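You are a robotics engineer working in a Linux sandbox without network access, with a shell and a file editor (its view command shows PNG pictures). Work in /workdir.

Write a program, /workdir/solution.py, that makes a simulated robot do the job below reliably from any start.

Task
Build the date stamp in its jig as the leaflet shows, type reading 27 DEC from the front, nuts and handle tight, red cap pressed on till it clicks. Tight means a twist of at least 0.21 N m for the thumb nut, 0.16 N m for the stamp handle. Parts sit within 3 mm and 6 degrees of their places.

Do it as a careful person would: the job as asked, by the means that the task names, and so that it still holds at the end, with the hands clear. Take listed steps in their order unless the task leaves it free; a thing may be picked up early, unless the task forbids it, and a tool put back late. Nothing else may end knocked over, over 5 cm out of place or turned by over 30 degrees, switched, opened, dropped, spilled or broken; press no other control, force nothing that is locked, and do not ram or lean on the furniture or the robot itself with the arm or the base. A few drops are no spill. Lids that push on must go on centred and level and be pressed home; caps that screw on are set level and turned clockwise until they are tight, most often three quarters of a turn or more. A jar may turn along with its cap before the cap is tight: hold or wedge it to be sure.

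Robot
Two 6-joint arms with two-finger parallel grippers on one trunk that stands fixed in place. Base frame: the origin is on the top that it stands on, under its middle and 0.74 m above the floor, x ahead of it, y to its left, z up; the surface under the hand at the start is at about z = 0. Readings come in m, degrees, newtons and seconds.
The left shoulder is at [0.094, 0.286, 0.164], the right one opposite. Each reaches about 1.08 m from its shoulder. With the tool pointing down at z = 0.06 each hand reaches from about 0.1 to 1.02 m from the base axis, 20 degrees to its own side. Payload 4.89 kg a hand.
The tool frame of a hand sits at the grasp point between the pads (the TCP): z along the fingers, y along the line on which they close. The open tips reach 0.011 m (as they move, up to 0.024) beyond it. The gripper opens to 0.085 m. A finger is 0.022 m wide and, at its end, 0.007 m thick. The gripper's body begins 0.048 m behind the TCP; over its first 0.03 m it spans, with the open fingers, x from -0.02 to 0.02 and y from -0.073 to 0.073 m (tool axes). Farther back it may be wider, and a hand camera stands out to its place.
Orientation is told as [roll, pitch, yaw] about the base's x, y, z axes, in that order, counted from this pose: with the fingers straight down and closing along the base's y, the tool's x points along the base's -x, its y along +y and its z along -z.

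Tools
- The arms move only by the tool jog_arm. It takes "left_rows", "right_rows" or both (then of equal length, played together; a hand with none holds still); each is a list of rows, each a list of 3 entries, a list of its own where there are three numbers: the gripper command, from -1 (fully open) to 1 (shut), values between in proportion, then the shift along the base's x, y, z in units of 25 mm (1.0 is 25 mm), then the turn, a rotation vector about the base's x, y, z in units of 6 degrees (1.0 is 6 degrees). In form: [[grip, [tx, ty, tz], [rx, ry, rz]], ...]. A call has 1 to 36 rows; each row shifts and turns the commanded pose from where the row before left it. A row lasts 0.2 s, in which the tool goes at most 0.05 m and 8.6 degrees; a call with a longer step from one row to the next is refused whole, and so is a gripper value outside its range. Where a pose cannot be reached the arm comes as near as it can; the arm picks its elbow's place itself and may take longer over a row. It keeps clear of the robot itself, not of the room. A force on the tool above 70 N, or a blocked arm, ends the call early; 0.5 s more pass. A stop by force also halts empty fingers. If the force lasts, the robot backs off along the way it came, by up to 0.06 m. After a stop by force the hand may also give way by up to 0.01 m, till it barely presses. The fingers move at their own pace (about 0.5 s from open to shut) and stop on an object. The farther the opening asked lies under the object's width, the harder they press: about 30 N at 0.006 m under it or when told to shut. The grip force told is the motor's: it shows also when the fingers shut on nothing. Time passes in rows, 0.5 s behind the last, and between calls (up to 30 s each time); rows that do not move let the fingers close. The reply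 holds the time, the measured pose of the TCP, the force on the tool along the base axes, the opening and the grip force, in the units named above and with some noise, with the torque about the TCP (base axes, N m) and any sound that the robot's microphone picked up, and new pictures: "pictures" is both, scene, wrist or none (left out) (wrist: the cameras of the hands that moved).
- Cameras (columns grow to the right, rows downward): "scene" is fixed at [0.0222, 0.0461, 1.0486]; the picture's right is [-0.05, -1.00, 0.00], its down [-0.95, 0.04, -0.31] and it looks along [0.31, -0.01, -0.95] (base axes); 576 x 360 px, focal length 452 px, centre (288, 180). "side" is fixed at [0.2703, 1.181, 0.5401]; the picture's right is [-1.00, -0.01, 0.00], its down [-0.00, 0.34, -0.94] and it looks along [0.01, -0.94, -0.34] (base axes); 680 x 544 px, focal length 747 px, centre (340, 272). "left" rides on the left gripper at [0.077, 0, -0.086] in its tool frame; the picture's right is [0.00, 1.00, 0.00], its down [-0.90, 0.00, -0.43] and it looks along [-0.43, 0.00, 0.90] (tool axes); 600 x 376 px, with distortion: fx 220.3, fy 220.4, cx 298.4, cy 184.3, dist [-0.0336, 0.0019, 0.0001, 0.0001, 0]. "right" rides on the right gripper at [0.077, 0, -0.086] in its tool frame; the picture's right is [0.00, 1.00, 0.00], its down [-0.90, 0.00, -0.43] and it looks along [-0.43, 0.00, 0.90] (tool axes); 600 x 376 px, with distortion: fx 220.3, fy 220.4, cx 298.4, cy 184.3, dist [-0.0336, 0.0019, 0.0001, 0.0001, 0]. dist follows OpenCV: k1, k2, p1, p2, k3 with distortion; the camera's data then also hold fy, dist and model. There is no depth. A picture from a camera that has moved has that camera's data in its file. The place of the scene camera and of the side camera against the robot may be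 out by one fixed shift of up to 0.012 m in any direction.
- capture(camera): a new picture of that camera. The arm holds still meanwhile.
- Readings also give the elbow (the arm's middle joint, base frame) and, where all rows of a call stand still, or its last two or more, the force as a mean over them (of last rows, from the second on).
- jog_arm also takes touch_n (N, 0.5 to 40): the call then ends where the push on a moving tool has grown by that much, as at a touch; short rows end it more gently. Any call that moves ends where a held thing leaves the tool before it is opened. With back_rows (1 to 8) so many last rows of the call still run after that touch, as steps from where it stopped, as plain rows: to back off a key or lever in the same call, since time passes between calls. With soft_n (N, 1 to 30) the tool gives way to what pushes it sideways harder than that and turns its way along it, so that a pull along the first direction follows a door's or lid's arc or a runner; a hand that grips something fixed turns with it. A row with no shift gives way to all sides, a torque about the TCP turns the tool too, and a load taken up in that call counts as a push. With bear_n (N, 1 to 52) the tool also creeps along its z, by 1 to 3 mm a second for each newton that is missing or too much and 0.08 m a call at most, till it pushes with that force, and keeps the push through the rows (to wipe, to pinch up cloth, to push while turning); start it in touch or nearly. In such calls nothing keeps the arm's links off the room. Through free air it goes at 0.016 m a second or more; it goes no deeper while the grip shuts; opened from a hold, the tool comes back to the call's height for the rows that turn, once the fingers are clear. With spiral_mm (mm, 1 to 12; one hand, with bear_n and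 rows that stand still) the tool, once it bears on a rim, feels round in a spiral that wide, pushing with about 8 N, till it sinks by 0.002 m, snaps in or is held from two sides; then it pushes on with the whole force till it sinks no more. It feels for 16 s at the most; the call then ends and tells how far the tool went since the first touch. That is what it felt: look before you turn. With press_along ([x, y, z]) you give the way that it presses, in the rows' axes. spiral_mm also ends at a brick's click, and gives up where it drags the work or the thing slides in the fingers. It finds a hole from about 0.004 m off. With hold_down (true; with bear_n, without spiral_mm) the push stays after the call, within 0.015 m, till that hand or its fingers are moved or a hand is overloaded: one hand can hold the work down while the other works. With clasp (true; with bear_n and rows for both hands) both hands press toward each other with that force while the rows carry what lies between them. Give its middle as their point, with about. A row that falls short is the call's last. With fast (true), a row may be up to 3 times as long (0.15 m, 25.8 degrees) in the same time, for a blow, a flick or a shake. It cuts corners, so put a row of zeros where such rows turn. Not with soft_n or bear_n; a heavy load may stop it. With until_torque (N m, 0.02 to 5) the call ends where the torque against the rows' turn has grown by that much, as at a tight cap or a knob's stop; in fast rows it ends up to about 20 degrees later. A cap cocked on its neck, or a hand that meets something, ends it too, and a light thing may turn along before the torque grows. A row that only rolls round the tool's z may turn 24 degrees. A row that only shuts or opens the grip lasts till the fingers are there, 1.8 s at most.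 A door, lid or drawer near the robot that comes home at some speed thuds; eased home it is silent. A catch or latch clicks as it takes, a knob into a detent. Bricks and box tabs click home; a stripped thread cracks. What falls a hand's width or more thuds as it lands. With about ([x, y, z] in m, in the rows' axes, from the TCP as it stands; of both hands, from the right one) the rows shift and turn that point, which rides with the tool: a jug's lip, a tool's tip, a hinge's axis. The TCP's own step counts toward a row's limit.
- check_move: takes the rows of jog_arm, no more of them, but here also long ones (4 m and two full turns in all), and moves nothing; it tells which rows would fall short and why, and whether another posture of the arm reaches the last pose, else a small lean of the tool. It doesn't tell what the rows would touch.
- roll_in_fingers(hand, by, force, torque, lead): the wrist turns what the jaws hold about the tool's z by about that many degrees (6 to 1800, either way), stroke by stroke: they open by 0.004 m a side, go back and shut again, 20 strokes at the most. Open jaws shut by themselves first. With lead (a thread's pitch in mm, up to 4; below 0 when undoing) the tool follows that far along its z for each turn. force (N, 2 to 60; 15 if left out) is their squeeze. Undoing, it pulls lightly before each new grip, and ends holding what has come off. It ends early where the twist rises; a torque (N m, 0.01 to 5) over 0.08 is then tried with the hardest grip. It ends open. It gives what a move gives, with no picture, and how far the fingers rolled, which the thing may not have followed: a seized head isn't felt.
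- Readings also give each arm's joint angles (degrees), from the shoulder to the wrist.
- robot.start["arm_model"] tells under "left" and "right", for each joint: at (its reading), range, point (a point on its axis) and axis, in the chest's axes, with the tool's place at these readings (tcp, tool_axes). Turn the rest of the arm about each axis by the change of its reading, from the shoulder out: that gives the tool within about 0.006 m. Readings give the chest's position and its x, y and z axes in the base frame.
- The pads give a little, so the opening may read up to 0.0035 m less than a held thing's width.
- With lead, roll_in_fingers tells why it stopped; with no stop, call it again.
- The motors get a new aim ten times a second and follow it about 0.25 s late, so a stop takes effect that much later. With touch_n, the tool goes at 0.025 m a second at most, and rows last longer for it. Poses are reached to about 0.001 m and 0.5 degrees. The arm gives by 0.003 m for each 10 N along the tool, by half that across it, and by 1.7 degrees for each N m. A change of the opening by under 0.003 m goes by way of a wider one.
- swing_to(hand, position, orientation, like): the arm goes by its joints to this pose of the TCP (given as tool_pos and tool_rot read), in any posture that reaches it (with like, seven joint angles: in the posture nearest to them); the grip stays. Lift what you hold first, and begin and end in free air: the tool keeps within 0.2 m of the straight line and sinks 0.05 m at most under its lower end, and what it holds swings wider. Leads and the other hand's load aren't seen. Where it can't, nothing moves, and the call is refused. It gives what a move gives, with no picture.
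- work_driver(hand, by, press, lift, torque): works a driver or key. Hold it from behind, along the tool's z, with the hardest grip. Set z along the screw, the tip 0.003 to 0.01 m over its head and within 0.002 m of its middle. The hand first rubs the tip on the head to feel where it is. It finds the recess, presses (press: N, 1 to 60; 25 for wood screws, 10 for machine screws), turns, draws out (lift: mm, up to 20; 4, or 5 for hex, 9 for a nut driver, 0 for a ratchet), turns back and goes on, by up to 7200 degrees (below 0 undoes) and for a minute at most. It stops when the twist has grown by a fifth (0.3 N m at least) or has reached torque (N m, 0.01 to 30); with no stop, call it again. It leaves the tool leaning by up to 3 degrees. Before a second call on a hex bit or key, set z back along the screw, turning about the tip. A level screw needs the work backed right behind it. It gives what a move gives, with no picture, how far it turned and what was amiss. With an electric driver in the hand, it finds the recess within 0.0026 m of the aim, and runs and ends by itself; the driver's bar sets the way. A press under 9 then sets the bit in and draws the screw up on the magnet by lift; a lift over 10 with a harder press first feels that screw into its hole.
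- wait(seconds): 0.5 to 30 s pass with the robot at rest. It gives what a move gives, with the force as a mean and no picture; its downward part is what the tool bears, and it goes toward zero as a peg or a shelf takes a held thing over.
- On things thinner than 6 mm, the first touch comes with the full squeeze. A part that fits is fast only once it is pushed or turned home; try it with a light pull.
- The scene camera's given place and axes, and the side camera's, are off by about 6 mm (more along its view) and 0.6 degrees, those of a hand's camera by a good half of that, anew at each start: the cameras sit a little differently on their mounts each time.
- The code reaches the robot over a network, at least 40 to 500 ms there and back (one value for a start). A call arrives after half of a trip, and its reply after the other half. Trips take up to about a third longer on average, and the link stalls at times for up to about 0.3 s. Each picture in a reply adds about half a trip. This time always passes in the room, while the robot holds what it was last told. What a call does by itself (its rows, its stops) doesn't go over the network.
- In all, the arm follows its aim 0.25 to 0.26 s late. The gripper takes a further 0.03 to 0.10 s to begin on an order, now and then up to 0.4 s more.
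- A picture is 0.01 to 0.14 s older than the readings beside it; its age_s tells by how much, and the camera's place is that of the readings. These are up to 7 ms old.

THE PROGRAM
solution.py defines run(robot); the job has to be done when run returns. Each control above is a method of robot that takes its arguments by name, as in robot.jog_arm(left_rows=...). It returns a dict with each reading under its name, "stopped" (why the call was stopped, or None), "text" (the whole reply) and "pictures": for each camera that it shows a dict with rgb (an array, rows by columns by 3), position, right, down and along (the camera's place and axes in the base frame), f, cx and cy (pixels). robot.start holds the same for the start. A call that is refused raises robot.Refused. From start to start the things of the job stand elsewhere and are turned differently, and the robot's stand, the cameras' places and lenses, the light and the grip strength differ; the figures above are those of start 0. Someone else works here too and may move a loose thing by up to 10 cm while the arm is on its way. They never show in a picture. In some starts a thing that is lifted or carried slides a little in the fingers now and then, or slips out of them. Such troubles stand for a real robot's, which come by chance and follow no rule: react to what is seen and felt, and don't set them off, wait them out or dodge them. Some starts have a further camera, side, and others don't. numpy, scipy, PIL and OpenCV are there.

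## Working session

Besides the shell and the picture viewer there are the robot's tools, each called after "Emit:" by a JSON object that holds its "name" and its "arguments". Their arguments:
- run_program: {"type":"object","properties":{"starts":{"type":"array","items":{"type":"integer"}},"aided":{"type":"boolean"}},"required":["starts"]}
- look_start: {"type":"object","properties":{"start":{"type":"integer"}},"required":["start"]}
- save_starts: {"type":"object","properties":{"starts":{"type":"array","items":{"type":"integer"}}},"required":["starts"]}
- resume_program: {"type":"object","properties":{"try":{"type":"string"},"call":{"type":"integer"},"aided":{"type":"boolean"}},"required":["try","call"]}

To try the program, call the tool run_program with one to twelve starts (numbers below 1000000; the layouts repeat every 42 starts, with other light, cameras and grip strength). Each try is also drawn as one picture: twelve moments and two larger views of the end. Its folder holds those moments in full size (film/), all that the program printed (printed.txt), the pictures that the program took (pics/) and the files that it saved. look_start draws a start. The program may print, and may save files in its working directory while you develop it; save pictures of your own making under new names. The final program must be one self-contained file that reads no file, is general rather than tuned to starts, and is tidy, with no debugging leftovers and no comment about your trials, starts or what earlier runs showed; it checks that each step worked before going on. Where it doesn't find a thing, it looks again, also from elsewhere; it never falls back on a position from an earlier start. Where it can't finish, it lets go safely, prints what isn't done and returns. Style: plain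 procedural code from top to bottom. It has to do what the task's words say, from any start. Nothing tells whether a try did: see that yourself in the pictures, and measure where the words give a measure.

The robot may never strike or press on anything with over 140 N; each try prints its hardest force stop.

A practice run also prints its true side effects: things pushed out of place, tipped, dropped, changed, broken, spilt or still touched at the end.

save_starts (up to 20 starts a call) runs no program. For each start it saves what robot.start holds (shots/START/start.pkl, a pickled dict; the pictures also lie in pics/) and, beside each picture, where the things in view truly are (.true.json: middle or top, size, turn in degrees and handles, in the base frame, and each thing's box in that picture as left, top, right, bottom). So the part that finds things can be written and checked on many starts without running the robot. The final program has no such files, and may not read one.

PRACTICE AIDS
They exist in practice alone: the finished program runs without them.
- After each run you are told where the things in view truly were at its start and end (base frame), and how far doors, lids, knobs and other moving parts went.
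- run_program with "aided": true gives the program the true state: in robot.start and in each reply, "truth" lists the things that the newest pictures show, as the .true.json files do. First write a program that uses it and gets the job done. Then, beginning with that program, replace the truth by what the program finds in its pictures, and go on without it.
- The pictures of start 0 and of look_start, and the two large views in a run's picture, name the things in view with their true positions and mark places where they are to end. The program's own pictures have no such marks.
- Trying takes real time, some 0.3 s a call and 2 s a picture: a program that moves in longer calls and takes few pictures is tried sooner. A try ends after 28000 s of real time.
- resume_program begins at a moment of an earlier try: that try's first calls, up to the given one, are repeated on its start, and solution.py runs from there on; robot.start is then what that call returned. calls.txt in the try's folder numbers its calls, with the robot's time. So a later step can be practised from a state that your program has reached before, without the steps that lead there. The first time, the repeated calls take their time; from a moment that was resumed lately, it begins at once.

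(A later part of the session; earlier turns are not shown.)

```bash
cd /workdir; sed -n 1000,1480p solution.py
```

```text
    if item["kind"] == "cap" and gaps(things, carry(level["pose"], [(0, 0, 0), (0, 0, 15)])).min() > 2:
        return item
    return level if level["evidence"] > 0.9 * item["evidence"] else item


def fitted(views, guess, things):
    """The part as the pictures show it, starting from a guess."""
    item = doubted(levelled(views, refine(views, guess, things), things), things)
    return read_sign(views, item, things) if item["kind"] == "block" else item


def turned_over(item):
    core = np.array(CORES[item["kind"]])
    return dict(item, pose=item["pose"] @ pose(core, (180, 0, 0)) @ pose(-core))


def locate(views, kind, things, places, ways, spans):
    """The best fit for a part near some places. Less likely ones are tried while the fit is not good enough."""
    fits = []
    for turns in ways:
        for place in places:
            fits += [fitted(views, guess, things) for guess in scan(views, kind, things, place, turns, spans)]
            fits += [fitted(views, turned_over(fit), things) for fit in fits[-2:]
                     if kind == "nut" and abs(fit["pose"][2, 2]) < 0.6]
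            best = max(fits, key=lambda item: item["evidence"])
            if best["support"] > GOOD_SUPPORT[kind]:
                return best
            if best["support"] < LEAST_SUPPORT - 0.05:
                break
    return best


# ---------------------------------------------------------------------------
# Finding everything on the table.
# ---------------------------------------------------------------------------

def best_oblong(image, step, wide, deep, yaws):
    """Where a map best shows an oblong with nothing round it: the match, the cell and the yaw."""
    half = int((np.hypot(wide, deep) / 2 + 16) / step)
    cells = np.stack(np.meshgrid(*[np.arange(-half, half + 1) * step] * 2, indexing="ij"), -1)
    best = (-np.inf, None, None)
    for yaw in yaws:
        outside = np.maximum(np.abs(cells @ heading(yaw)[:2]) - wide / 2,
                             np.abs(cells @ heading(yaw + 90)[:2]) - deep / 2)
        inner, border = np.clip(0.5 - outside / step, 0, 1) * (outside > -22), (outside > step / 2) & (outside < 14)
        match = cv2.filter2D(image, -1, (inner / inner.sum() - 0.8 * border / border.sum()).astype(np.float32))
        if match.max() > best[0]:
            best = (match.max(), np.unravel_index(match.argmax(), match.shape), yaw)
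    return best


def edge_map(views, grid):
    """The edges that the views agree on at the points of a grid, as the squares of their slopes along x and y."""
    total, count = np.zeros(grid.shape, np.float32), np.ones(grid.shape[:2] + (1,), np.float32)
    for view in views:
        spots = project(view, grid)
        seen = cv2.erode(in_view(view, spots).view(np.uint8), np.ones((3, 3), np.uint8))[..., None]
        dx, dy = np.gradient(sample(view["tone"], spots)[..., 0])
        total += seen * np.dstack([dx * dx, 2 * dx * dy, dy * dy]) / (dx * dx + dy * dy + 16)[..., None]
        count += seen
    return total / count


def find_table(job, views):
    """The table's side edges; the right one runs along a wall."""
    grid = np.stack(np.meshgrid(np.arange(90, 400, 4.0), np.arange(-900, 900, 3.0), [0], indexing="ij"), -1)[:, :, 0]
    share = np.percentile(votes(views, grid, ["table"])[0], 85, axis=0) > 0.5
    runs = ndimage.label(ndimage.binary_closing(share, np.ones(20)))[0]
    span = grid[0, runs == np.bincount(runs[runs > 0]).argmax(), 1]
    foot = grid[:, np.abs(grid[0, :, 1] - span.min() + 8) < 22]
    job["table"].update(right=float(foot[0, edge_map(views, foot)[..., 2].mean(0).argmax(), 1]), left=float(span.max()))


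def find_fixture(job, views, kind, wide, deep, height):
    grid = table_grid(job, height, 3)
    image = votes(views, grid, [COLOUR_OF[kind]] + ["cream"] * (kind == "case")).sum(0).astype(np.float32)
    image *= gaps(job["things"], grid.reshape(-1, 3) * (1, 1, 0) + 5 * UP).reshape(image.shape) > 4
    if kind == "leaflet":
        image = cv2.morphologyEx(image, cv2.MORPH_CLOSE, np.ones((5, 5)))
        image *= 1 - np.roll(image, int(deep / 3), 0)
    match, cell, yaw = best_oblong(image, 3, wide, deep, np.arange(-135, -44, 2.0))
    T = pose(grid[cell] * (1, 1, 0), UP * yaw)
    if kind == "leaflet":
        T = T @ pose((0, (193 - deep) / 2, 0))
    return [refine(views, thing(kind, T), [], STANDING, (3, 2, 1.5))] if match > 0.16 else []


def find_shirt(job, views):
    """The cloth, as the cloud of the points that all views show green; also without its soft outer layer."""
    grid = np.stack([table_grid(job, z, 8) for z in range(4, 165, 10)])
    blobs = ndimage.label(votes(views, grid, ["green"], 1.5)[0] > 0.72)[0]
    if not blobs.any():
        return []
    cloth = blobs == np.bincount(blobs[blobs > 0]).argmax()
    cloud, core = grid[cloth], grid[ndimage.binary_erosion(cloth, np.ones((1, 3, 3)))]
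    middle = cloud.mean(0)
    return [thing("shirt", np.eye(4), {"pieces": [], "cloud": cKDTree(cloud), "core": cKDTree(core), "middle": middle,
                                       "radius": np.linalg.norm(cloud - middle, axis=1).max()})]


def find_surroundings(job, views):
    """The table, the jig with its frame, and what else is not a part. The stamp is kept as far as it is built."""
    job["things"] = [item for item in job["things"] if item["fitted"]]
    if not all_of(job, "jig"):
        find_table(job, views)
        for jig in find_fixture(job, views, "jig", 240, 84, 28):
            job["things"] += [dict(thing(kind, jig["pose"]), fitted=True) for kind in ("jig", "frame")]
    for kind, wide, deep, height in (("board", 230, 120, 8), ("case", 160, 110, 26), ("leaflet", 420, 18, 0)):
        job["things"] += find_fixture(job, views, kind, wide, deep, height)
    for leaflet in all_of(job, "leaflet"):
        job["table"]["back"] = carry(leaflet["pose"], leaflet["shape"]["corners"])[:, 0].max() + 10
    job["things"] += find_shirt(job, views)


def best_views(views, place, count=6):
    """The views that show a place from nearest and most from above."""
    showing = [view for view in views if in_view(view, project(view, place + ring(12, 0, 4))).all()]
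    rays = [camera(view)[:3, 3] - place for view in showing]
    return [showing[k] for k in np.argsort([np.linalg.norm(ray) / max(unit(ray)[2], 0.1) ** 2 for ray in rays])[:count]]


def open_ground(job, grid):
    """Which points are clear of the wall, the robot's feet and the leaflet, whose pictures show the parts too."""
    x, y, table = grid[..., 0], grid[..., 1], job["table"]
    clear = (np.hypot(x, y) > 60) & (x > 45) & (y > table["right"] + 12) & (y < table["left"] - 25)
    for item in all_of(job, "leaflet") + all_of(job, "foot"):
        clear &= distance_to(item["shape"], item["pose"], grid.reshape(-1, 3)).reshape(clear.shape) > 8
    return clear


HEIGHTS = {"handle": range(12, 125, 8), "cap": range(6, 145, 6), "nut": range(8, 90, 6), "block": range(10, 72, 6)}


def colour_peaks(job, views, kind, near, within):
    """Places where the views agree on a part's colour, the clearest first."""
    grid = np.stack([table_grid(job, z, 4) for z in HEIGHTS[kind]])
    grid = grid[:, np.abs(grid[0, :, 0, 0] - near[0]) < within][:, :, np.abs(grid[0, 0, :, 1] - near[1]) < within]
    if not grid.size:
        return []
    vote = ndimage.gaussian_filter(votes(views, grid, [COLOUR_OF[kind]])[0], (0.6, 1.5, 1.5), mode="nearest")
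    peaks = (vote == ndimage.maximum_filter(vote, (len(grid), 7, 7))) & (vote > 0.2)
    places = grid[peaks][np.argsort(-vote[peaks])].astype(float)
    return places[open_ground(job, places)]


def best_strip(job, views, height):
    """The place and yaw of the clearest strip of steel, of the plate's size, at a height."""
    grid = table_grid(job, height, 3)
    edges, steel = edge_map(views, grid), votes(views, grid, ["steel"])[0].astype(np.float32) * open_ground(job, grid)
    for frame in all_of(job, "frame") if height < 50 else ():
        steel *= (np.abs(carry(inverse(frame["pose"]), grid)[..., :2]) > (100, 30)).any(-1)
    cells = np.stack(np.meshgrid(*[np.arange(-105, 106, 3)] * 2, indexing="ij"), -1)
    best = (-np.inf, None, None)
    for yaw in np.arange(0, 180, 2.5):
        x, y, _ = heading(yaw)
        u, v = cells @ (x, y), cells @ (-y, x)
        lengthwise, crosswise = edges @ np.float32([y * y, -x * y, x * x]), edges @ np.float32([x * x, x * y, y * y])
        masks = ((lengthwise, np.exp(-((v - 14) / 2.5) ** 2) * (abs(u) < 92)),
                 (lengthwise, np.exp(-((v + 14) / 2.5) ** 2) * (abs(u) < 92)),
                 (crosswise, np.exp(-((abs(u) - 95) / 3) ** 2) * (abs(v) < 13)), (steel, (abs(u) < 92) & (abs(v) < 12)))
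        one_side, other_side, ends, inside = (cv2.filter2D(image, -1, np.float32(mask / mask.sum()))
                                              for image, mask in masks)
        match = (np.minimum(one_side, other_side) + 0.4 * ends) * np.sqrt(np.maximum(inside, 0))
        if match.max() > best[0]:
            best = (match.max(), grid[np.unravel_index(match.argmax(), match.shape)].astype(float), yaw)
    return best[1:]


def plate_turns(yaw):
    return [pose(turn=UP * (yaw + more)) @ pose(turn=(0, pitch, 0))
            for more in (-2, 0, 2) for pitch in range(-20, 21, 4)]


def roughness(views, plate):
    """How much the brightness changes from point to point over the plate's top, which is plain."""
    face = carry(plate["pose"], [(x, y, 8) for x in range(-72, 73, 3) for y in (-7, 0, 7) if abs(x) > 12])
    tones = [sample(view["tone"], spots[in_view(view, spots)])[:, 0]
             for view in views for spots in [project(view, face)]]
    return np.abs(np.diff(np.concatenate(tones + [[0.0, 0.0]]))).mean()


def find_plate(job, views, things):
    """The best fit for the plate, at whatever height it lies."""
    fits = []
    for height in (8, 18, 30, 44, 62):
        place, yaw = best_strip(job, views, height)
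        showing = best_views(views, place) or views
        fit = locate(showing, "plate", things, [place + 2.5 * UP], [plate_turns(yaw)], (5, 5, 7))
        fits.append(dict(fit, support=fit["support"] - max(0, roughness(showing, fit) - 4) / 60))
        if fits[-1]["support"] > GOOD_SUPPORT["plate"]:
            break
    return max(fits, key=lambda item: item["support"])


def rivals(kind, things):
    """The parts that one of a kind cannot share its place with: all but the one whose stud goes into it."""
    return [item for item in things
            if item["kind"] in PARTS and not (item["fitted"] and item["kind"] == STUD_OF.get(kind))]


def overlaps(item, things):
    """Whether a part would lie within another."""
    core = carry(item["pose"], [piece["corners"].mean(0) for piece in item["shape"]["pieces"]])
    return any(distance_to(other["shape"], other["pose"], core).min() < 1.5 for other in rivals(item["kind"], things))


def find_parts(job, views, kind, count, things, near=(0, 0), within=np.inf):
    """Up to so many parts of a kind, other than those among the known things."""
    if count == 0:
        return []
    if kind == "plate":
        return [item for item in [find_plate(job, views, things)] if item["support"] > LEAST_SUPPORT]
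    found = []
    for place in colour_peaks(job, views, kind, near, within)[:count + 10]:
        known = things + found
        showing = best_views(views, place)
        if len(showing) < 2 or gaps(rivals(kind, known), place[None])[0] < 3:
            continue
        spans = (7, 7, 10) if kind == "handle" else (5, 5, 10) if kind == "block" else (5, 5, 5)
        ray = unit(sum(unit(camera(view)[:3, 3] - place) for view in showing))
        places = [place + ray * rise * spans[2] for rise in (0, -1.6, 1.6)]
        item = locate(showing, kind, known, places, WAYS_TO_LIE[kind][:3 if within < np.inf else 2], spans)
        if item["support"] > LEAST_SUPPORT and not overlaps(item, known):
            found.append(item)
        if sum(item["support"] > GOOD_SUPPORT[kind] for item in found) == count:
            break
    return sorted(found, key=lambda item: -item["support"])[:count]


# ---------------------------------------------------------------------------
# Looking about.
# ---------------------------------------------------------------------------

CAMERA_ON_HAND = (77.0, 0.0, -86.0)
# Places and pitches of the left tool from which its camera sees the table; the right one's are their mirror images.
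LOOKOUTS = [((390, 400, 330), 0), ((340, 400, 262), 25), ((340, 210, 262), 25), ((330, 20, 262), 25),
            ((370, 130, 295), 0), ((435, 260, 315), 25)]


def look_round(job):
    """Views of the whole table from both hands; after the first round, from somewhat elsewhere."""
    views, stray = [], bool(job["grey"])
    for hand, side in SIDES.items():
        for (x, y, z), pitch in LOOKOUTS:
            aside, up, yaw = stray * job["chance"].uniform((-70, 0, -25), (70, 25, 25))
            if travel(job, hand, tool_at((x, side * y + aside, z + up), yaw, pitch)):
                views.append(take_view(job, hand))
    if not job["grey"]:
        find_grey(job, views)
    return [balance(job, view) for view in views]


def stations(place, T, offset):
    """Tool poses with a place at an offset in the tool's frame, or farther; the first are turned like T."""
    yaw = np.degrees(np.arctan2(-T[0, 1], T[1, 1]))
    upright = [tool_at((0, 0, 0), yaw + more) for more in (0, 40, -40, 90, -90, 135, -135, 180)]
    leaning = [[pose(turn=lean * heading(way)) @ turn for turn in upright for way in range(0, 360, 45)]
               for lean in (25, 42)]
    for turns in [[T] + upright] + leaning:
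        for farther, turn in product((0, 40, 90), turns):
            yield shifted(turn, place - carry(turn, np.add(offset, (0, 0, farther))))


def adds_a_side(job, hand, station, place, views):
    """Whether the camera would see a place from above, past its own arm, and from another side than the views do."""
    ray, chain = carry(station, CAMERA_ON_HAND) - place, posture(job, hand, station)["chain"]
    return (angle(ray, UP) < 58 and all(angle(ray, camera(view)[:3, 3] - place) > 15 for view in views)
            and all(distance_to_link(np.linspace(place, place + ray, 8), *chain[k:k + 2]) > 72 for k in range(1, 4)))


def look_at(job, hand, place, T, size=20.0, asides=(65, -65), views=()):
    """Adds views from several sides of something of a size at a place, with the tool turned like T if it can be."""
    views = list(views)
    for aside in asides:
        roomy = (station for station in stations(place, T, (20 + 0.25 * size, aside, 85 + 0.7 * size))
                 if adds_a_side(job, hand, station, place, views)
                 and room(job, hand, [station], jaw_width(job, hand), job["things"]) > FREE_AIR)
        if any(travel(job, hand, station) for station in islice(roomy, 4)):
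            views.append(take_view(job, hand))
            T = tool(job, hand)
    return views


def look_closely(job, hand, item, T):
    """Views of a part from two sides, by the given hand or, where that cannot get there, by the other."""
    place, size = middle_of(item), item["shape"]["radius"]
    views = look_at(job, hand, place, T, size)
    if len(views) < 2:
        views = look_at(job, other_hand(hand), place, tool(job, other_hand(hand)), size, views=views)
    return views


def nearer_hand(place):
    return "left" if place[1] > 0 else "right"


def learn_mounts(job, views):
    """Looks at the frame from close by, and calibrates from one guess after another till it fits all those views."""
    frame, close = all_of(job, "frame")[0], []
    for hand in reversed(SIDES):
        for yaw, aside in ((-90, 30), (0, 0), (90, -30)):
            place = carry(frame["pose"], (-45 * np.sign(yaw), 0, FRAME_TOP))
            close += look_at(job, hand, place, tool_at(place, yaw), 50, [aside])
    for stray in (0, 4, 4, 4, 0):
        job["mount"].update({hand: pose(stray * job["chance"].normal(size=3)) for hand in SIDES})
        calibrate(job, views + close)
        if all(judge([view], frame, others(job, frame))["support"] > 0.6 for view in close):
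            break
    return close


def survey(job):
    """Finds the jig and everything round it. The first time, it also learns how the cameras sit."""
    known = bool(all_of(job, "jig"))
    for _ in range(3):
        views = look_round(job)
        find_surroundings(job, views)
        if all_of(job, "jig"):
            break
    else:
        raise Stuck("the jig is not in sight")
    if not known:
        views += learn_mounts(job, views)
        find_table(job, views)
    for kind in PARTS:
        job["things"] += find_parts(job, views, kind, PARTS[kind] - len(all_of(job, kind)), job["things"])


def search_near(job, kind, place):
    """Looks from high up for parts of a kind that have got elsewhere near a place."""
    place, hand = place * (1, 1, 0), nearer_hand(place)
    views = look_at(job, hand, place, tool_at(place), 200, (90, 0, -90))
    job["things"] += find_parts(job, views, kind, PARTS[kind] - len(all_of(job, kind)), job["things"], place, 130)


def sight(job, item, views):
    """Fits a part anew, in whatever way it lies, to views from close by."""
    kind, things = item["kind"], others(job, item)
    yaw = np.degrees(np.arctan2(item["pose"][1, 0], item["pose"][0, 0]))
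    ways = [plate_turns(yaw)] if kind == "plate" else WAYS_TO_LIE[kind]
    if len(views) > 1:
        fits = [fitted(views, item, things),
                locate(views, kind, things, [carry(item["pose"], CORES[kind])], ways, (7, 7, 7))]
        best = max(fits, key=lambda fit: fit["evidence"] * (1.03 if fit is fits[0] else 1))
        if best["support"] < GOOD_SUPPORT[kind] and kind != "plate":
            near = find_parts(job, views, kind, 1, things, middle_of(item), 30)
            best = max([best] + near, key=lambda fit: fit["evidence"])
        if best["support"] > FAIR_SUPPORT[kind] and not overlaps(best, things):
            return item.update(best)
    raise Lost(f"the {kind} is not where it was")


def confirm(job, item, views):
    """Fits a part to the views once more, and makes sure that the newest shows it unmoved."""
    things = others(job, item)
    fit = fitted(views, item, things)
    newest = refine(views[-1:], fit, things, STANDING, (5, 3, 2, 1.5))
    if newest["support"] < LEAST_SUPPORT - 0.04 or np.linalg.norm(middle_of(newest) - middle_of(fit)) > 2.5:
        raise Lost(f"the {item['kind']} has moved")
    if item["kind"] in ROUND:
        fit["pose"] = pose_from_axes(fit["pose"][:3, 3], item["pose"][:3, 1], fit["pose"][:3, 2])
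    item.update(fit)


def check_load(job, hand, view):
    """Finds from a hand's own view how far its load has slid toward the finger tips; the cap may also ride up."""
    item, T = job["held"][hand], tool(job, hand)
    views, axes = [dict(view, free=free_of(view, finger_boxes(view["width"])[:1]))], block_diag(T[:3, :3], T[:3, :3])
    sliding = axes @ np.diag([1e6, 2, 0.02, 1e6, 1e6, 1e6]) @ axes.T
    guesses = [dict(item, pose=shifted(item["pose"], slide * T[:3, 2])) for slide in range(-6, 13, 3)]
    fits = [refine(views, guess, others(job, item), sliding, (3, 2, 1.5)) for guess in guesses]
    slide = (middle_of(max(fits, key=lambda fit: fit["evidence"])) - middle_of(item)) @ T[:3, 2]
    slide = slide if item["kind"] == "cap" else max(slide, -item["slid"])
    if abs(slide) > 2:
        item.update(in_hand=shifted(item["in_hand"], slide * UP), slid=item["slid"] + slide)
        follow_load(job, hand)


# ---------------------------------------------------------------------------
# Choosing a grip.
# ---------------------------------------------------------------------------

def hold(place, depth, widths, cost=0.0, turn=(0, 0, 0), slides=(0, 6, -6), floor=-np.inf, lifts=True):
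    """A place on a part that the pads can hold: how far the tips reach past it, its width by the way of closing,
    how far off their middle it may lie, the height on the part that the tips must stay above, and whether
    the part can be lifted by it without swinging."""
    return {"pose": pose(place, turn), "depth": depth, "widths": widths, "cost": cost, "slides": slides,
            "floor": floor, "lifts": lifts}


def all_round(width):
    return dict.fromkeys(range(0, 360, 20), width)


AWKWARD = 6.0    # the cost of a grip that serves only to put the part somewhere better
HOLDS = {"block": [hold((0, 0, 30), 6, {0: 24, 90: 20, 180: 24, 270: 20}, slides=(0, 6, -6, 10, -10)),
                   hold((0, 0, 20), 6, {0: 40, 180: 40}, AWKWARD, turn=(90, 0, 0)),
                   hold((0, 0, 30), 6, {spin + skew: 27 if spin % 180 else 29.4
                                        for spin in (0, 90, 180, 270) for skew in (20, -20)}, 2 * AWKWARD)],
         "plate": [hold((x, 0, 4), 2.5, {0: 28, 180: 28}, abs(x) / 15) for x in (0, 20, -20)]
         + [hold((0, 0, 13), 3.5, all_round(8), AWKWARD, slides=(0, 5, -5, 9, -9), floor=9.4)]
         + [hold((x, 0, 4), 2.5, {0: 28, 180: 28}, AWKWARD, lifts=False) for x in (50, -50, 70, -70, 86, -86)],
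         "nut": [hold((0, 0, 10.3), 4.8, all_round(27.6))],
         "handle": [hold((0, 0, 55), 10, all_round(33.6))],
         "cap": [hold((0, 0, 6.5), 4, all_round(31.4), slides=(0, 6, -6, 10, -10))]}
# The turns about its own axis in which a part may sit on its seat.
SPINS = {"block": (0,), "plate": (0, 180)} | dict.fromkeys(ROUND, range(0, 360, 24))
# How high above its seat a part first meets what it goes into or onto.
ENTRY = {"block": 20.0, "plate": 22.0, "nut": 14.0, "handle": 13.0, "cap": 6.0}
# A thread's pitch, how high above the seat it takes, and the twist in N m to which it is tightened.
THREADS = {"nut": {"pitch": 1.0, "run": 6.1, "twist": 0.28}, "handle": {"pitch": 1.25, "run": 4.9, "twist": 0.22}}
# A nut that is tightened alone tips the plate up. So each stops this far short till both are on.
NUT_SLACK = 0.8
STEEPEST = 58.0    # how far the tool may lean from straight down


def seat_pose(seat):
    return seat["base"]["pose"] @ pose(seat["place"])


@lru_cache
def grips(kind):
    """The ways to hold a part, as poses of the tool in the part's frame. Plain ones serve to fit it."""
    leans = [0] + [way * lean for lean in (12, 24, 35, 45, 55, 70, 90, 110, 125, 135, 150, 180) for way in (1, -1)]
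    found = []
    for part in HOLDS[kind]:
        for (spin, width), lean, slide, share in product(part["widths"].items(), leans, part["slides"], (1, 0.55, 0.1)):
            turned = part["pose"] @ pose(turn=UP * spin) @ pose(turn=(0, lean, 0)) @ DOWN
            tips = turned @ pose((slide, 0, share * part["depth"]))
            if (slide and not lean) or tips[2, 3] - 11 * abs(tips[2, 0]) < part["floor"]:
                continue
            plain = lean == 0 and share > 0.5 and part["cost"] < AWKWARD
            found.append({"pose": backed(tips, tip_reach(width)), "width": width, "plain": plain,
                          "lifts": part["lifts"],
                          "cost": part["cost"] + AWKWARD * (not plain and part["cost"] < AWKWARD) + abs(lean) / 20
                          + abs(slide) / 8 + 3 * (1 - share) + 2 * (width < max(part["widths"].values()))})
    return found


def seat_tools(job, hand, kind, grip, width, seat, things):
    """The poses of the tool, roomy enough and in the order of its roll, that put a part so held on its seat."""
    rises = (0, 12, ENTRY[kind] + 35)
    tools = [seat_pose(seat) @ pose(turn=UP * spin) @ grip for spin in SPINS[kind]]
    tools = [T for T in tools if angle(T[:3, 2], -UP) < (4 if len(tools) > 2 else 9)
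             and room(job, hand, [shifted(T, UP * rise) for rise in rises], width + 10, things) > 0.8]
    return sorted(tools, key=lambda T: posture(job, hand, T)["roll"])


def resting_pose(item, grip, width):
    """The best way to put down a part so held: upright, or on its side, or as it lies now.
    Gives how often it must be put down in all till it stands, and the pose."""
    cloud, extra = hand_cloud(round(width + 10))
    tilt = angle(item["pose"][:3, 2], UP)
    ways = [(1, np.eye(4))] + [(2, pose(turn=grip[:3, 1] * quarter)) for quarter in (90, -90) if tilt > 110]
    for stages, P in ways + [(2 + (tilt > 110), item["pose"])] * int(tilt > 60):
        P = shifted(P, -UP * carry(P, item["shape"]["corners"])[:, 2].min())
        if angle((P @ grip)[:3, 2], -UP) < STEEPEST and (carry(P @ grip, cloud)[:, 2] - extra).min() > 1.2:
            return stages, P
    return np.inf, None


def approach_for(job, hand, T, width, things):
    """From how far back and how wide open the jaws may come at a grip, and a cost for how tight it is; or None."""
    if room(job, hand, [T, shifted(T, 15 * UP), shifted(T, 35 * UP)], width, things) < 2.5:
        return None
    hover = next((back for back in (65, 45, 30)
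                  if room(job, hand, [backed(T, back)], IDLE_WIDTH, things) > FREE_AIR / 2 + 1), 0)
    way_in = [backed(T, back) for back in (5, 15, 30, 48) if back <= hover]
    for cost, spare, needed in ((0, 18, 7.0), (0.7, 16, 4.0), (2, 12, 3.0), (4, 8, 2.0)) if hover else ():
        if room(job, hand, [T], width + spare, things) > 2 and room(job, hand, way_in, width + spare, things) > needed:
            return {"hover": hover, "opening": width + spare, "cost": cost + (65 - hover) / 5}
    return None


def is_barred(job, hand, T):
    return any(hand == barred and np.allclose(T[:3, :3], B[:3, :3], atol=0.15)
               and np.allclose(T[:3, 3], B[:3, 3], atol=8) for barred, B in job["barred"])


def plan_grip(job, item, seat, things, most=3):
    """The best grip on a part, or None. It serves to fit the part, or else to put it down so many times at most."""
```

```bash
cd /workdir; sed -n 1480,1979p solution.py
```

```text
    """The best grip on a part, or None. It serves to fit the part, or else to put it down so many times at most."""
    choices, turned = [], {hand: tool(job, hand)[:3, :3] for hand in SIDES}
    under_foot = gaps(all_of(job, "foot"), carry(item["pose"], item["shape"]["points"]) + 80 * UP).min() < 6
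    for grip in grips(item["kind"]):
        T = item["pose"] @ grip["pose"]
        if T[2, 2] < -np.cos(np.radians(STEEPEST)) and (grip["plain"] or most) and not (under_foot and grip["lifts"]):
            for hand, side in SIDES.items():
                swing = (3 - np.trace(T[:3, :3].T @ turned[hand])) / 4
                far_side = np.clip(-side * T[1, 3] / 100, -0.3, 1.5)
                choices.append((grip["cost"] + 3 * (1 + T[2, 2]) + 0.6 * swing + far_side, hand, grip, T))
    best = {"cost": np.inf}
    for cost, hand, grip, T in sorted(choices, key=lambda choice: choice[0]):
        if cost > best["cost"]:
            break
        if is_barred(job, hand, T) or not in_reach(job, hand, T, grip["width"] + 8):
            continue
        direct = grip["plain"] and bool(seat_tools(job, hand, item["kind"], grip["pose"], grip["width"], seat, things))
        stages = 0 if direct else resting_pose(item, grip["pose"], grip["width"])[0]
        if not grip["lifts"]:
            stages = stages + 2 if item["pose"][2, 3] < 3 else np.inf
        cost += AWKWARD * (stages - (not grip["plain"]))
        approach = approach_for(job, hand, T, grip["width"], things) if stages <= most and cost < best["cost"] else None
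        if approach is not None and cost + approach["cost"] < best["cost"]:
            best = dict(grip | approach, hand=hand, tool=T, direct=direct, cost=cost + approach["cost"])
    return best if "hand" in best else None


def askew_grip(job, item, seat):
    """A grip that sits a little askew on a small part, and so serves only to put it down elsewhere; or None."""
    axis = item["pose"][:3, 2]
    righting = unit(np.cross(axis, UP)) * min(angle(axis, UP), 6)
    for _ in range(10 * (item["kind"] != "plate")):
        stray = np.concatenate([np.zeros(3), righting + job["chance"].uniform(-1, 1, 3) * (2, 2, 10)])
        plan = plan_grip(job, dict(item, pose=nudged(item["pose"], stray, middle_of(item))), seat, others(job, item))
        if plan is not None:
            return dict(plan, direct=False, plain=False)
    return None


def free_spots(job, hand, item, seat):
    """Poses of the tool that put the part in its hand on the open table, where it can then be taken in a better way."""
    things, grip = others(job, item), inverse(item["in_hand"])
    stages, P = resting_pose(dict(item, pose=item["found"]), item["grip"], item["width"])
    if P is None:
        return
    spots = table_grid(job, 0, 25).reshape(-1, 3).astype(float)
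    x, y, _ = spots.T
    spots = spots[(x > 130) & (y > job["table"]["right"] + 130) & (y < job["table"]["left"] - 130)]
    gap = gaps(things, spots + 8 * UP, -np.inf)
    cost = np.linalg.norm(spots - middle_of(item), axis=1) - 4 * np.minimum(gap, 80) + np.abs(spots[:, 0] - 330)
    for spot in spots[gap > 40][np.argsort(cost[gap > 40])][:150]:
        stands = [pose(spot, UP * yaw) @ shifted(P, -carry(P, item["shape"]["middle"]) * (1, 1, 0))
                  for yaw in range(0, 360, 30)]
        for stand in sorted(stands, key=lambda S: np.linalg.norm(turn_between(tool(job, hand), S @ grip))):
            T = stand @ grip
            way = [shifted(T, 12 * UP), shifted(T, 45 * UP), backed(T, 50)]
            if (gaps(things, carry(stand, item["shape"]["points"]), -np.inf).min() > 22
                    and room(job, hand, way, item["width"] + 12, things) > 11
                    and plan_grip(job, dict(item, pose=stand), seat, things, stages - 1)):
                yield T
                break


def way_to_drag(job, hand, item, seat):
    """Poses of the tool that slide the part in its hand over the table, well into where it can be lifted; or None."""
    here, things, grip = tool(job, hand), others(job, item), item["in_hand"]
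    rim = carry(grip, item["shape"]["points"][::2])
    least = min(8.0, gaps(things, carry(here, rim), -np.inf).min() - 1)
    for turn, far, way in product((0, 15, -15, 35, -35), range(60, 250, 30), range(0, 360, 10)):
        poses = line(here, nudged(here, np.concatenate([far * heading(way), turn * UP]), here[:3, 3]), 10)
        if (all(in_reach(job, hand, T, item["width"]) and gaps(things, carry(T, rim), -np.inf).min() > least
                for T in poses[::-1])
                and room(job, hand, poses + [backed(poses[-1], 50)], item["width"] + 8, things) > 1.5
                and all(plan_grip(job, dict(item, pose=T @ grip), seat, things, 1) for T in (poses[-4], poses[-1]))):
            return poses
    return None


# ---------------------------------------------------------------------------
# Handling the parts.
# ---------------------------------------------------------------------------

def withdraw(job, hand):
    """Draws an empty hand back along its fingers till it is in free air."""
    here, width = tool(job, hand), jaw_width(job, hand)
    for back in range(0, 101, 10):
        if room(job, hand, [backed(here, back)], max(width, IDLE_WIDTH), job["things"]) > FREE_AIR + 6:
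            break
        if not in_reach(job, hand, backed(here, back + 10), width) and in_reach(job, hand, backed(here, back), width):
            break
    if back:
        move_to(job, hand, backed(here, back), 12)
    if abs(job["width"][hand] - IDLE_WIDTH) > 3:
        set_jaws(job, hand, IDLE_WIDTH)


def release(job, hand, item):
    job["held"][hand] = None
    set_jaws(job, hand, item["width"] + 10)


def squeeze(job, hand, item, opening):
    """Shuts the jaws, and makes sure that they hold something as wide as the part."""
    set_jaws(job, hand, 0.0)
    excess = jaw_width(job, hand) - item["width"]
    if too_narrow(job, hand, item) or excess > 2.5 or item["kind"] in ROUND and excess < -4:
        set_jaws(job, hand, opening)
        raise Lost(f"the fingers missed the {item['kind']}")


def may_be(item, sign):
    """Whether a part may be the one with a sign. A block that stands and was seen from close by must show it."""
    if sign is None or item["sign"] == sign:
        return True
    return item["match"] < 0.8 if item["pose"][2, 2] < 0.9 else item["match"] < 0.7 and not item.get("seen")


def fit_on_seat(job, item, seat, views):
    """The part, if the views show it standing level on its seat or near it; else None."""
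    if len(views) < 2:
        return None
    things, spins = others(job, item), [seat_pose(seat) @ pose(turn=UP * spin) for spin in SPINS[item["kind"]]]
    seated = dict(item, pose=min(spins, key=lambda T: np.linalg.norm(turn_between(item["pose"], T))))
    fit = max((refine(views, seated, things, LEVEL, reaches) for reaches in ((2, 1.5, 1.5), (6, 4, 3, 2, 1.5))),
              key=lambda fit: fit["evidence"])
    if seat["sign"] is not None:
        fit = read_sign(views, fit, things)
    return fit if fit["support"] > FAIR_SUPPORT[item["kind"]] and fit["sign"] == seat["sign"] else None


def inspect(job, item, seat):
    """Looks closely at a part, if it can with the hand that is to take it. Gives the views."""
    plan = plan_grip(job, item, seat, others(job, item))
    hand = plan["hand"] if plan else nearer_hand(middle_of(item))
    views = look_closely(job, hand, item, plan["tool"] if plan else tool(job, hand))
    at_seat = np.linalg.norm(middle_of(item) - carry(seat_pose(seat), item["shape"]["middle"])) < 12
    fit = fit_on_seat(job, item, seat, views) if at_seat else None
    if fit is not None and started(fit, seat):
        item.update(fit)
    else:
        sight(job, item, views)
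    item["seen"] = True
    return views


def allow_leeway(job):
    """Lets the arm go a little nearer to the wall and to itself, and the hand brush the cloth."""
    job["leeway"] = LEEWAY
    for shirt in all_of(job, "shirt"):
        shirt["shape"]["cloud"] = shirt["shape"]["core"]


def hover_over(job, item, seat):
    """Brings a hand to the start of the best grip on a part that it can get to. Gives the plan."""
    for attempt in range(8):
        plan = plan_grip(job, item, seat, others(job, item))
        if plan is None or attempt == 3:
            allow_leeway(job)
            plan = plan_grip(job, item, seat, others(job, item)) or askew_grip(job, item, seat)
        if plan is None:
            break
        hand, T = plan["hand"], plan["tool"]
        set_jaws(job, hand, plan["opening"])
        if travel(job, hand, backed(T, plan["hover"]), [T, shifted(T, 35 * UP)]):
            return plan
        job["barred"].append((hand, T))
    raise Lost(f"no hand gets at the {item['kind']}")


def grasp(job, item, seat, views):
    """Takes hold of a part that the views show. Gives the plan that it followed, or None."""
    plan = hover_over(job, item, seat)
    hand, back, planned = plan["hand"], min(plan["hover"], 45), dict(item)
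    confirm(job, item, views + [take_view(job, hand)])
    T = item["pose"] @ inverse(planned["pose"]) @ plan["tool"]
    if np.linalg.norm(turn_between(plan["tool"], T)) > 10 or not may_be(item, seat["sign"]):
        return None
    if room(job, hand, [T, backed(T, back)], plan["opening"], others(job, item)) < 0:
        T = shifted(plan["tool"], middle_of(item) - middle_of(planned))    # there is no room to turn with it
    if move_to(job, hand, backed(T, back)) and move_to(job, hand, T, 5, touch_n=6):
        settle(job, hand, T, 0.8)
    elif np.linalg.norm(tool(job, hand)[:3, 3] - T[:3, 3]) < 3:
        move_to(job, hand, backed(tool(job, hand), 1.5))
    else:
        job["barred"].append((hand, T))
        raise Lost(f"the fingers met something on the way to the {item['kind']}")
    item.update(width=plan["width"], grip=plan["pose"], found=T @ inverse(plan["pose"]), slid=0.0)
    squeeze(job, hand, item, plan["opening"])
    miss = carry(inverse(tool(job, hand)), T[:3, 3])
    item["in_hand"] = shifted(inverse(plan["pose"]), miss * (1, 0, 1))
    job["held"][hand] = item
    return plan


def lift(job, hand):
    """Lifts what a hand has gripped; what does not come free is put back."""
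    item, here = job["held"][hand], tool(job, hand)
    move_by(job, hand, 35 * UP, 5, touch_n=12)
    if "force" in str(job["reading"]["stopped"]):
        move_to(job, hand, here, 3)
        release(job, hand, item)
        job["barred"].append((hand, here))
        raise Lost(f"the {item['kind']} does not come free")
    job["heard"] = ""


def set_down(job, hand, seat):
    """Puts what a hand holds on the open table, so that it can be taken in a better way; or else back."""
    item = job["held"][hand]
    spots = islice(free_spots(job, hand, item, seat), 6)
    goal = next((T for T in spots if travel(job, hand, shifted(T, 45 * UP), [T])), None)
    if goal is None:
        goal = item["found"] @ inverse(item["in_hand"])
        job["barred"].append((hand, goal))
        if not travel(job, hand, shifted(goal, 35 * UP), [goal]):
            raise Stuck(f"there is no place to put the {item['kind']} down")
    move_to(job, hand, shifted(goal, 22 * UP), 8)
    move_to(job, hand, shifted(goal, -6 * UP), 2, touch_n=4)
    release(job, hand, item)
    withdraw(job, hand)


def drag(job, hand, seat):
    """Slides what a hand holds by one end to where it can be taken in the middle."""
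    item = job["held"][hand]
    poses = way_to_drag(job, hand, item, seat)
    if poses is None:
        job["barred"].append((hand, tool(job, hand)))
    else:
        move(job, hand, [shifted(T, 0.7 * UP) for T in poses], touch_n=8)
    job["held"][hand] = None
    set_jaws(job, hand, item["width"] + 8)
    withdraw(job, hand)


def offset_from(item, seat):
    """How far a part is beside its seat and above it, and by how much it is turned from how it should sit."""
    local = inverse(seat_pose(seat)) @ item["pose"]
    turned = angle(local[:3, 2], UP)
    if len(SPINS[item["kind"]]) <= 2:
        turned = min(np.linalg.norm(turn_between(pose(turn=UP * spin), local)) for spin in SPINS[item["kind"]])
    return np.hypot(*local[:2, 3]), local[2, 3], turned


def started(item, seat):
    """Whether a part has gone well into or onto its seat."""
    beside, above, turned = offset_from(item, seat)
    return beside < 4.5 and turned < 8 and above < {"nut": 10.0, "handle": 9.0, "cap": 4.0}.get(item["kind"], 8.0)


def first_tool(job, hand, kind, tools):
    """Of the tool's poses at a seat, the one with the longest way to turn on for a screw, else the handiest."""
    rolls = np.array([posture(job, hand, T)["roll"] for T in tools])
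    if kind not in THREADS:
        return tools[np.abs(rolls - posture(job, hand, tool(job, hand))["roll"] / 2).argmin()]
    runs = np.concatenate([[0], np.cumsum(np.diff(rolls) > 30)])
    return tools[np.flatnonzero(runs == np.bincount(runs).argmax())[-1]]


def aim_at_seat(job, hand, seat):
    """Looks at the load and the seat together. Gives the tool's pose that unites them, or None."""
    item, base, view = job["held"][hand], seat["base"], take_view(job, hand)
    check_load(job, hand, view)
    at_rest = dict(base, pose=base.setdefault("rest", base["pose"]))    # it has only a little play
    base["pose"] = refine([view], at_rest, others(job, base), FIRM, (2.5, 2, 1.5))["pose"]
    tools = seat_tools(job, hand, item["kind"], inverse(item["in_hand"]), item["width"], seat, others(job, item))
    return next((T for T in tools if np.linalg.norm(turn_between(tool(job, hand), T)) < 11), None)


def lower_onto(job, hand, seat):
    """Carries a part to its seat and lowers it till it rests there. Tells whether it does."""
    item = job["held"][hand]
    entry = ENTRY[item["kind"]]
    tools = seat_tools(job, hand, item["kind"], inverse(item["in_hand"]), item["width"], seat, others(job, item))
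    goal = first_tool(job, hand, item["kind"], tools) if tools else None
    if goal is None or not travel(job, hand, shifted(goal, UP * (entry + 35)), [goal]):
        return False
    for attempt in range(4):
        for _ in range(1 if attempt else 2):
            goal = aim_at_seat(job, hand, seat)
            if goal is None:
                move_by(job, hand, 30 * UP)
                return False
            goal = shifted(goal, bool(attempt) * job["chance"].normal(size=3) * (0.4, 0.4, 0))
            move_to(job, hand, shifted(goal, UP * (entry + 5)), 5, touch_n=6)
            settle(job, hand, shifted(goal, UP * (entry + 5)), 0.55)
        depth = -UP * (entry + 8)
        move_by(job, hand, depth, 2, touch_n=8 if item["kind"] in ("block", "plate") else 4)
        if not started(item, seat) and offset_from(item, seat)[1] > entry - 4:
            move(job, hand, [tool(job, hand)] * 3, bear_n=8, spiral_mm=3)
        if started(item, seat):
            return True
        move_by(job, hand, UP * max(0, entry + 8 - offset_from(item, seat)[1]), 5)
    move_by(job, hand, 30 * UP)
    return False


def free_roll(job, hand, item, T, way):
    """How far the tool can roll from T, clockwise from above or against it."""
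    things, turn = others(job, item), 0
    while turn < 300 and room(job, hand, [T @ pose(turn=UP * way * (turn + 12))], item["width"] + 12, things) > 2.5:
        turn += 12
    return turn


def run_down(job, plan, seat, depth):
    """Turns a nut or the handle so far down its thread, stroke by stroke, or till it is snug."""
    hand = plan["hand"]
    item, here = job["held"][hand], tool(job, hand)
    pitch, above = THREADS[item["kind"]]["pitch"], offset_from(item, seat)[1]
    seated = pose_from_axes(seat_pose(seat)[:3, 3] + UP * plan["pose"][2, 3], here[:3, 1], -UP)
    forth, back = (free_roll(job, hand, item, seated, way) for way in (1, -1))
    stroke, step, to_go, pivot = forth, 8, 360 * depth / pitch, item["pose"][:3, 3]
    while to_go > 0:
        here, stroke = tool(job, hand), min(stroke, to_go)
        turns = np.linspace(0, stroke, int(stroke / step) + 2)[1:]
        poses = [nudged(here, np.array([0, 0, -pitch * turn / 360, 0, 0, -turn]), pivot) for turn in turns]
        snug = not move(job, hand, poses, until_torque=0.08)
        to_go, above = to_go - stroke, above - pitch * stroke / 360
        if snug or to_go <= 0:
            break
        job["held"][hand] = None
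        set_jaws(job, hand, item["width"] + 10)
        lowered = shifted(seated, UP * max(above, 0))
        turns = np.linspace(forth, -back, (forth + back) // 22 + 2)
        move(job, hand, [lowered @ pose(turn=UP * turn) for turn in turns])
        squeeze(job, hand, item, item["width"] + 10)
        stroke, step, pivot = max(forth + back, 24), 12, tool(job, hand)[:3, 3]


def tighten(job, plan, item, seat):
    """Screws a nut or the handle home, and lets go of it. Tells whether it took the full twist."""
    hand, thread = plan["hand"], THREADS[item["kind"]]
    run_down(job, plan, seat, offset_from(item, seat)[1] + 2.5 * thread["pitch"])
    job["held"][hand], job["width"][hand] = None, item["width"] + 10
    for _ in range(2):
        job["reading"] = job["robot"].roll_in_fingers(hand=hand, by=540, lead=thread["pitch"], torque=thread["twist"])
        if "torque asked for" in str(job["reading"]["stopped"]):
            return True
    return False


def press_home(job, hand):
    """Presses the cap down till it clicks. Tells whether it did."""
    for options in ({"bear_n": 16}, {"bear_n": 24, "spiral_mm": 2}):
        if "snap" in job["heard"] or "click" in job["heard"]:
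            break
        move(job, hand, [tool(job, hand)] * 8, **options)
    return "snap" in job["heard"] or "click" in job["heard"]


def sits_right(job, item, seat, views):
    """Whether the views show a part on its seat. A nut that is not yet tight may stand a little higher."""
    fit = fit_on_seat(job, item, seat, views)
    if fit is None:
        return False
    beside, above, turned = offset_from(fit, seat)
    slack = NUT_SLACK * (item["kind"] == "nut" and not seat.get("tighten"))
    right = beside < 4 and -3.5 < above < 2.2 + slack and turned < 5
    item["pose"] = shifted(fit["pose"], -above * UP) if right and not slack else fit["pose"]
    return right


def place_part(job, item, seat):
    """One attempt to get a part onto its seat, or at least into a better place. Tells whether it is fitted."""
    kind, views = item["kind"], inspect(job, item, seat)
    if kind not in ROUND and started(item, seat) and sits_right(job, item, seat, views):
        return True
    plan = grasp(job, item, seat, views) if may_be(item, seat["sign"]) else None
    if plan is None:
        return False
    hand, fast = plan["hand"], True
    if not plan["lifts"]:
        drag(job, hand, seat)
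        return False
    if not (plan["plain"] and started(item, seat)):
        lift(job, hand)
        if not (plan["direct"] and lower_onto(job, hand, seat)):
            set_down(job, hand, seat)
            return False
    elif kind not in THREADS:
        move_by(job, hand, -8 * UP, 1, touch_n=4)
    if kind == "cap":
        fast = press_home(job, hand)
    elif kind == "handle" or seat.get("tighten"):
        fast = tighten(job, plan, item, seat)
    elif kind == "nut":
        run_down(job, plan, seat, min(offset_from(item, seat)[1], THREADS[kind]["run"]) - NUT_SLACK)
    release(job, hand, item)
    item["pose"] = shifted(item["pose"], -UP * offset_from(item, seat)[1])
    withdraw(job, hand)
    return sits_right(job, item, seat, look_closely(job, hand, item, tool(job, hand))) and fast


def choose(job, seat):
    """The loose part that is likeliest to be the right one for a seat, or None."""
    loose = [item for item in all_of(job, seat["kind"]) if not item["fitted"] and may_be(item, seat["sign"])]
    if seat["sign"] is not None:
        return max(loose, key=lambda item: item["matches"][seat["sign"]], default=None)
    return min(loose, default=None, key=lambda item: (
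        not started(item, seat), item.get("attempts", 0) // 3, -round(item["pose"][2, 2], 1),
        np.linalg.norm(middle_of(item) - seat_pose(seat)[:3, 3])))


def install(job, seat):
    """Finds the part for a seat and fits it there. When it is lost, it is looked for nearby, then everywhere."""
    losses = 0
    for _ in range(16):
        item = choose(job, seat)
        if item is None:
            survey(job)
            continue
        item["attempts"] = item.get("attempts", 0) + 1
        try:
            item["fitted"] = place_part(job, item, seat)
        except Lost as lost:
            print(f"{seat['name']}: {lost}; looking again")
            for hand in SIDES:
                withdraw(job, hand)
            job["things"], losses = others(job, item), losses + 1
            if losses % 2:
                search_near(job, item["kind"], middle_of(item))
            else:
                survey(job)
        if item["fitted"]:
            seat["part"], job["barred"], job["leeway"] = item, [], 0
            return
    raise Stuck(f"the {seat['name']} " + ("would not go to its place" if item else "is not in sight"))


def check_type(job, seats):
    """Reads the whole line of type from the front, and sets again any block that is amiss."""
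    frame = seats[0]["base"]
    for _ in range(3):
        place = carry(frame["pose"], (0, 0, 50))
        hand = max(SIDES, key=lambda hand: np.linalg.norm(tool(job, hand)[:3, 3] - parking(hand)[:3, 3]))
        views = look_at(job, hand, place, tool_at(place), 40, (50, -50))
        amiss = [seat for seat in seats if not sits_right(job, seat["part"], seat, views)]
        if not amiss:
            return
        for seat in amiss:
            seat.pop("part")["fitted"] = False
            install(job, seat)
    raise Stuck("the type does not stay in its pockets")


def tighten_nuts(job, seats):
    """Tightens both nuts, the higher one first, and then that one again."""
    first, second = sorted(seats, key=lambda seat: -offset_from(seat["part"], seat)[1])
    for seat in (first, second, first):
        seat["tighten"], seat.pop("part")["fitted"] = True, False
        install(job, seat)


def let_go(job):
    """Puts down whatever is still in a hand, and takes the hands away."""
    for hand in SIDES:
        try:
            if job["held"][hand] is not None:
                move_by(job, hand, -UP * job["held"][hand]["pose"][2, 3], 5, touch_n=4)
                release(job, hand, job["held"][hand])
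        except Lost as lost:
            print(lost)
        withdraw(job, hand)
    for hand in SIDES:
        try:
            park(job, hand)
        except Stuck as stuck:
            print(stuck)


# The stamp in the leaflet's order: what each step is called, its part and sign, what that goes on, and where on it.
STEPS = ([(f"type block {sign}", "block", sign, "frame", (x, 0, 14)) for sign, x in TYPE.items()]
         + [("top plate", "plate", None, "frame", (0, 0, 54))]
         + [(f"{side} thumb nut", "nut", None, "frame", (x, 0, 62)) for side, x in zip(("left", "right"), POSTS)]
         + [("handle", "handle", None, "plate", (0, 0, 8)), ("red cap", "cap", None, "handle", (0, 0, 67))])


def take_step(job, seats, seat):
    """Finishes what a part will cover or rest on, and fits the part."""
    if seat["kind"] == "plate":
        check_type(job, [other for other in seats if other["kind"] == "block"])
    if seat["kind"] == "handle":
        tighten_nuts(job, [other for other in seats if other["kind"] == "nut"])
    seat["base"] = next(item for item in all_of(job, seat["on"]) if item["fitted"])
    install(job, seat)
    print(f"{seat['name']}: fitted")


def run(robot):
    job = new_job(robot)
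    seats = [dict(zip(("name", "kind", "sign", "on", "place"), step)) for step in STEPS]
    try:
        clear_the_view(job)
        survey(job)
        for seat in seats:
            take_step(job, seats, seat)
    except (Stuck, robot.Refused) as trouble:
        print(f"Stopped: {trouble}. Not done: {', '.join(seat['name'] for seat in seats if 'part' not in seat)}.")
    let_go(job)
```

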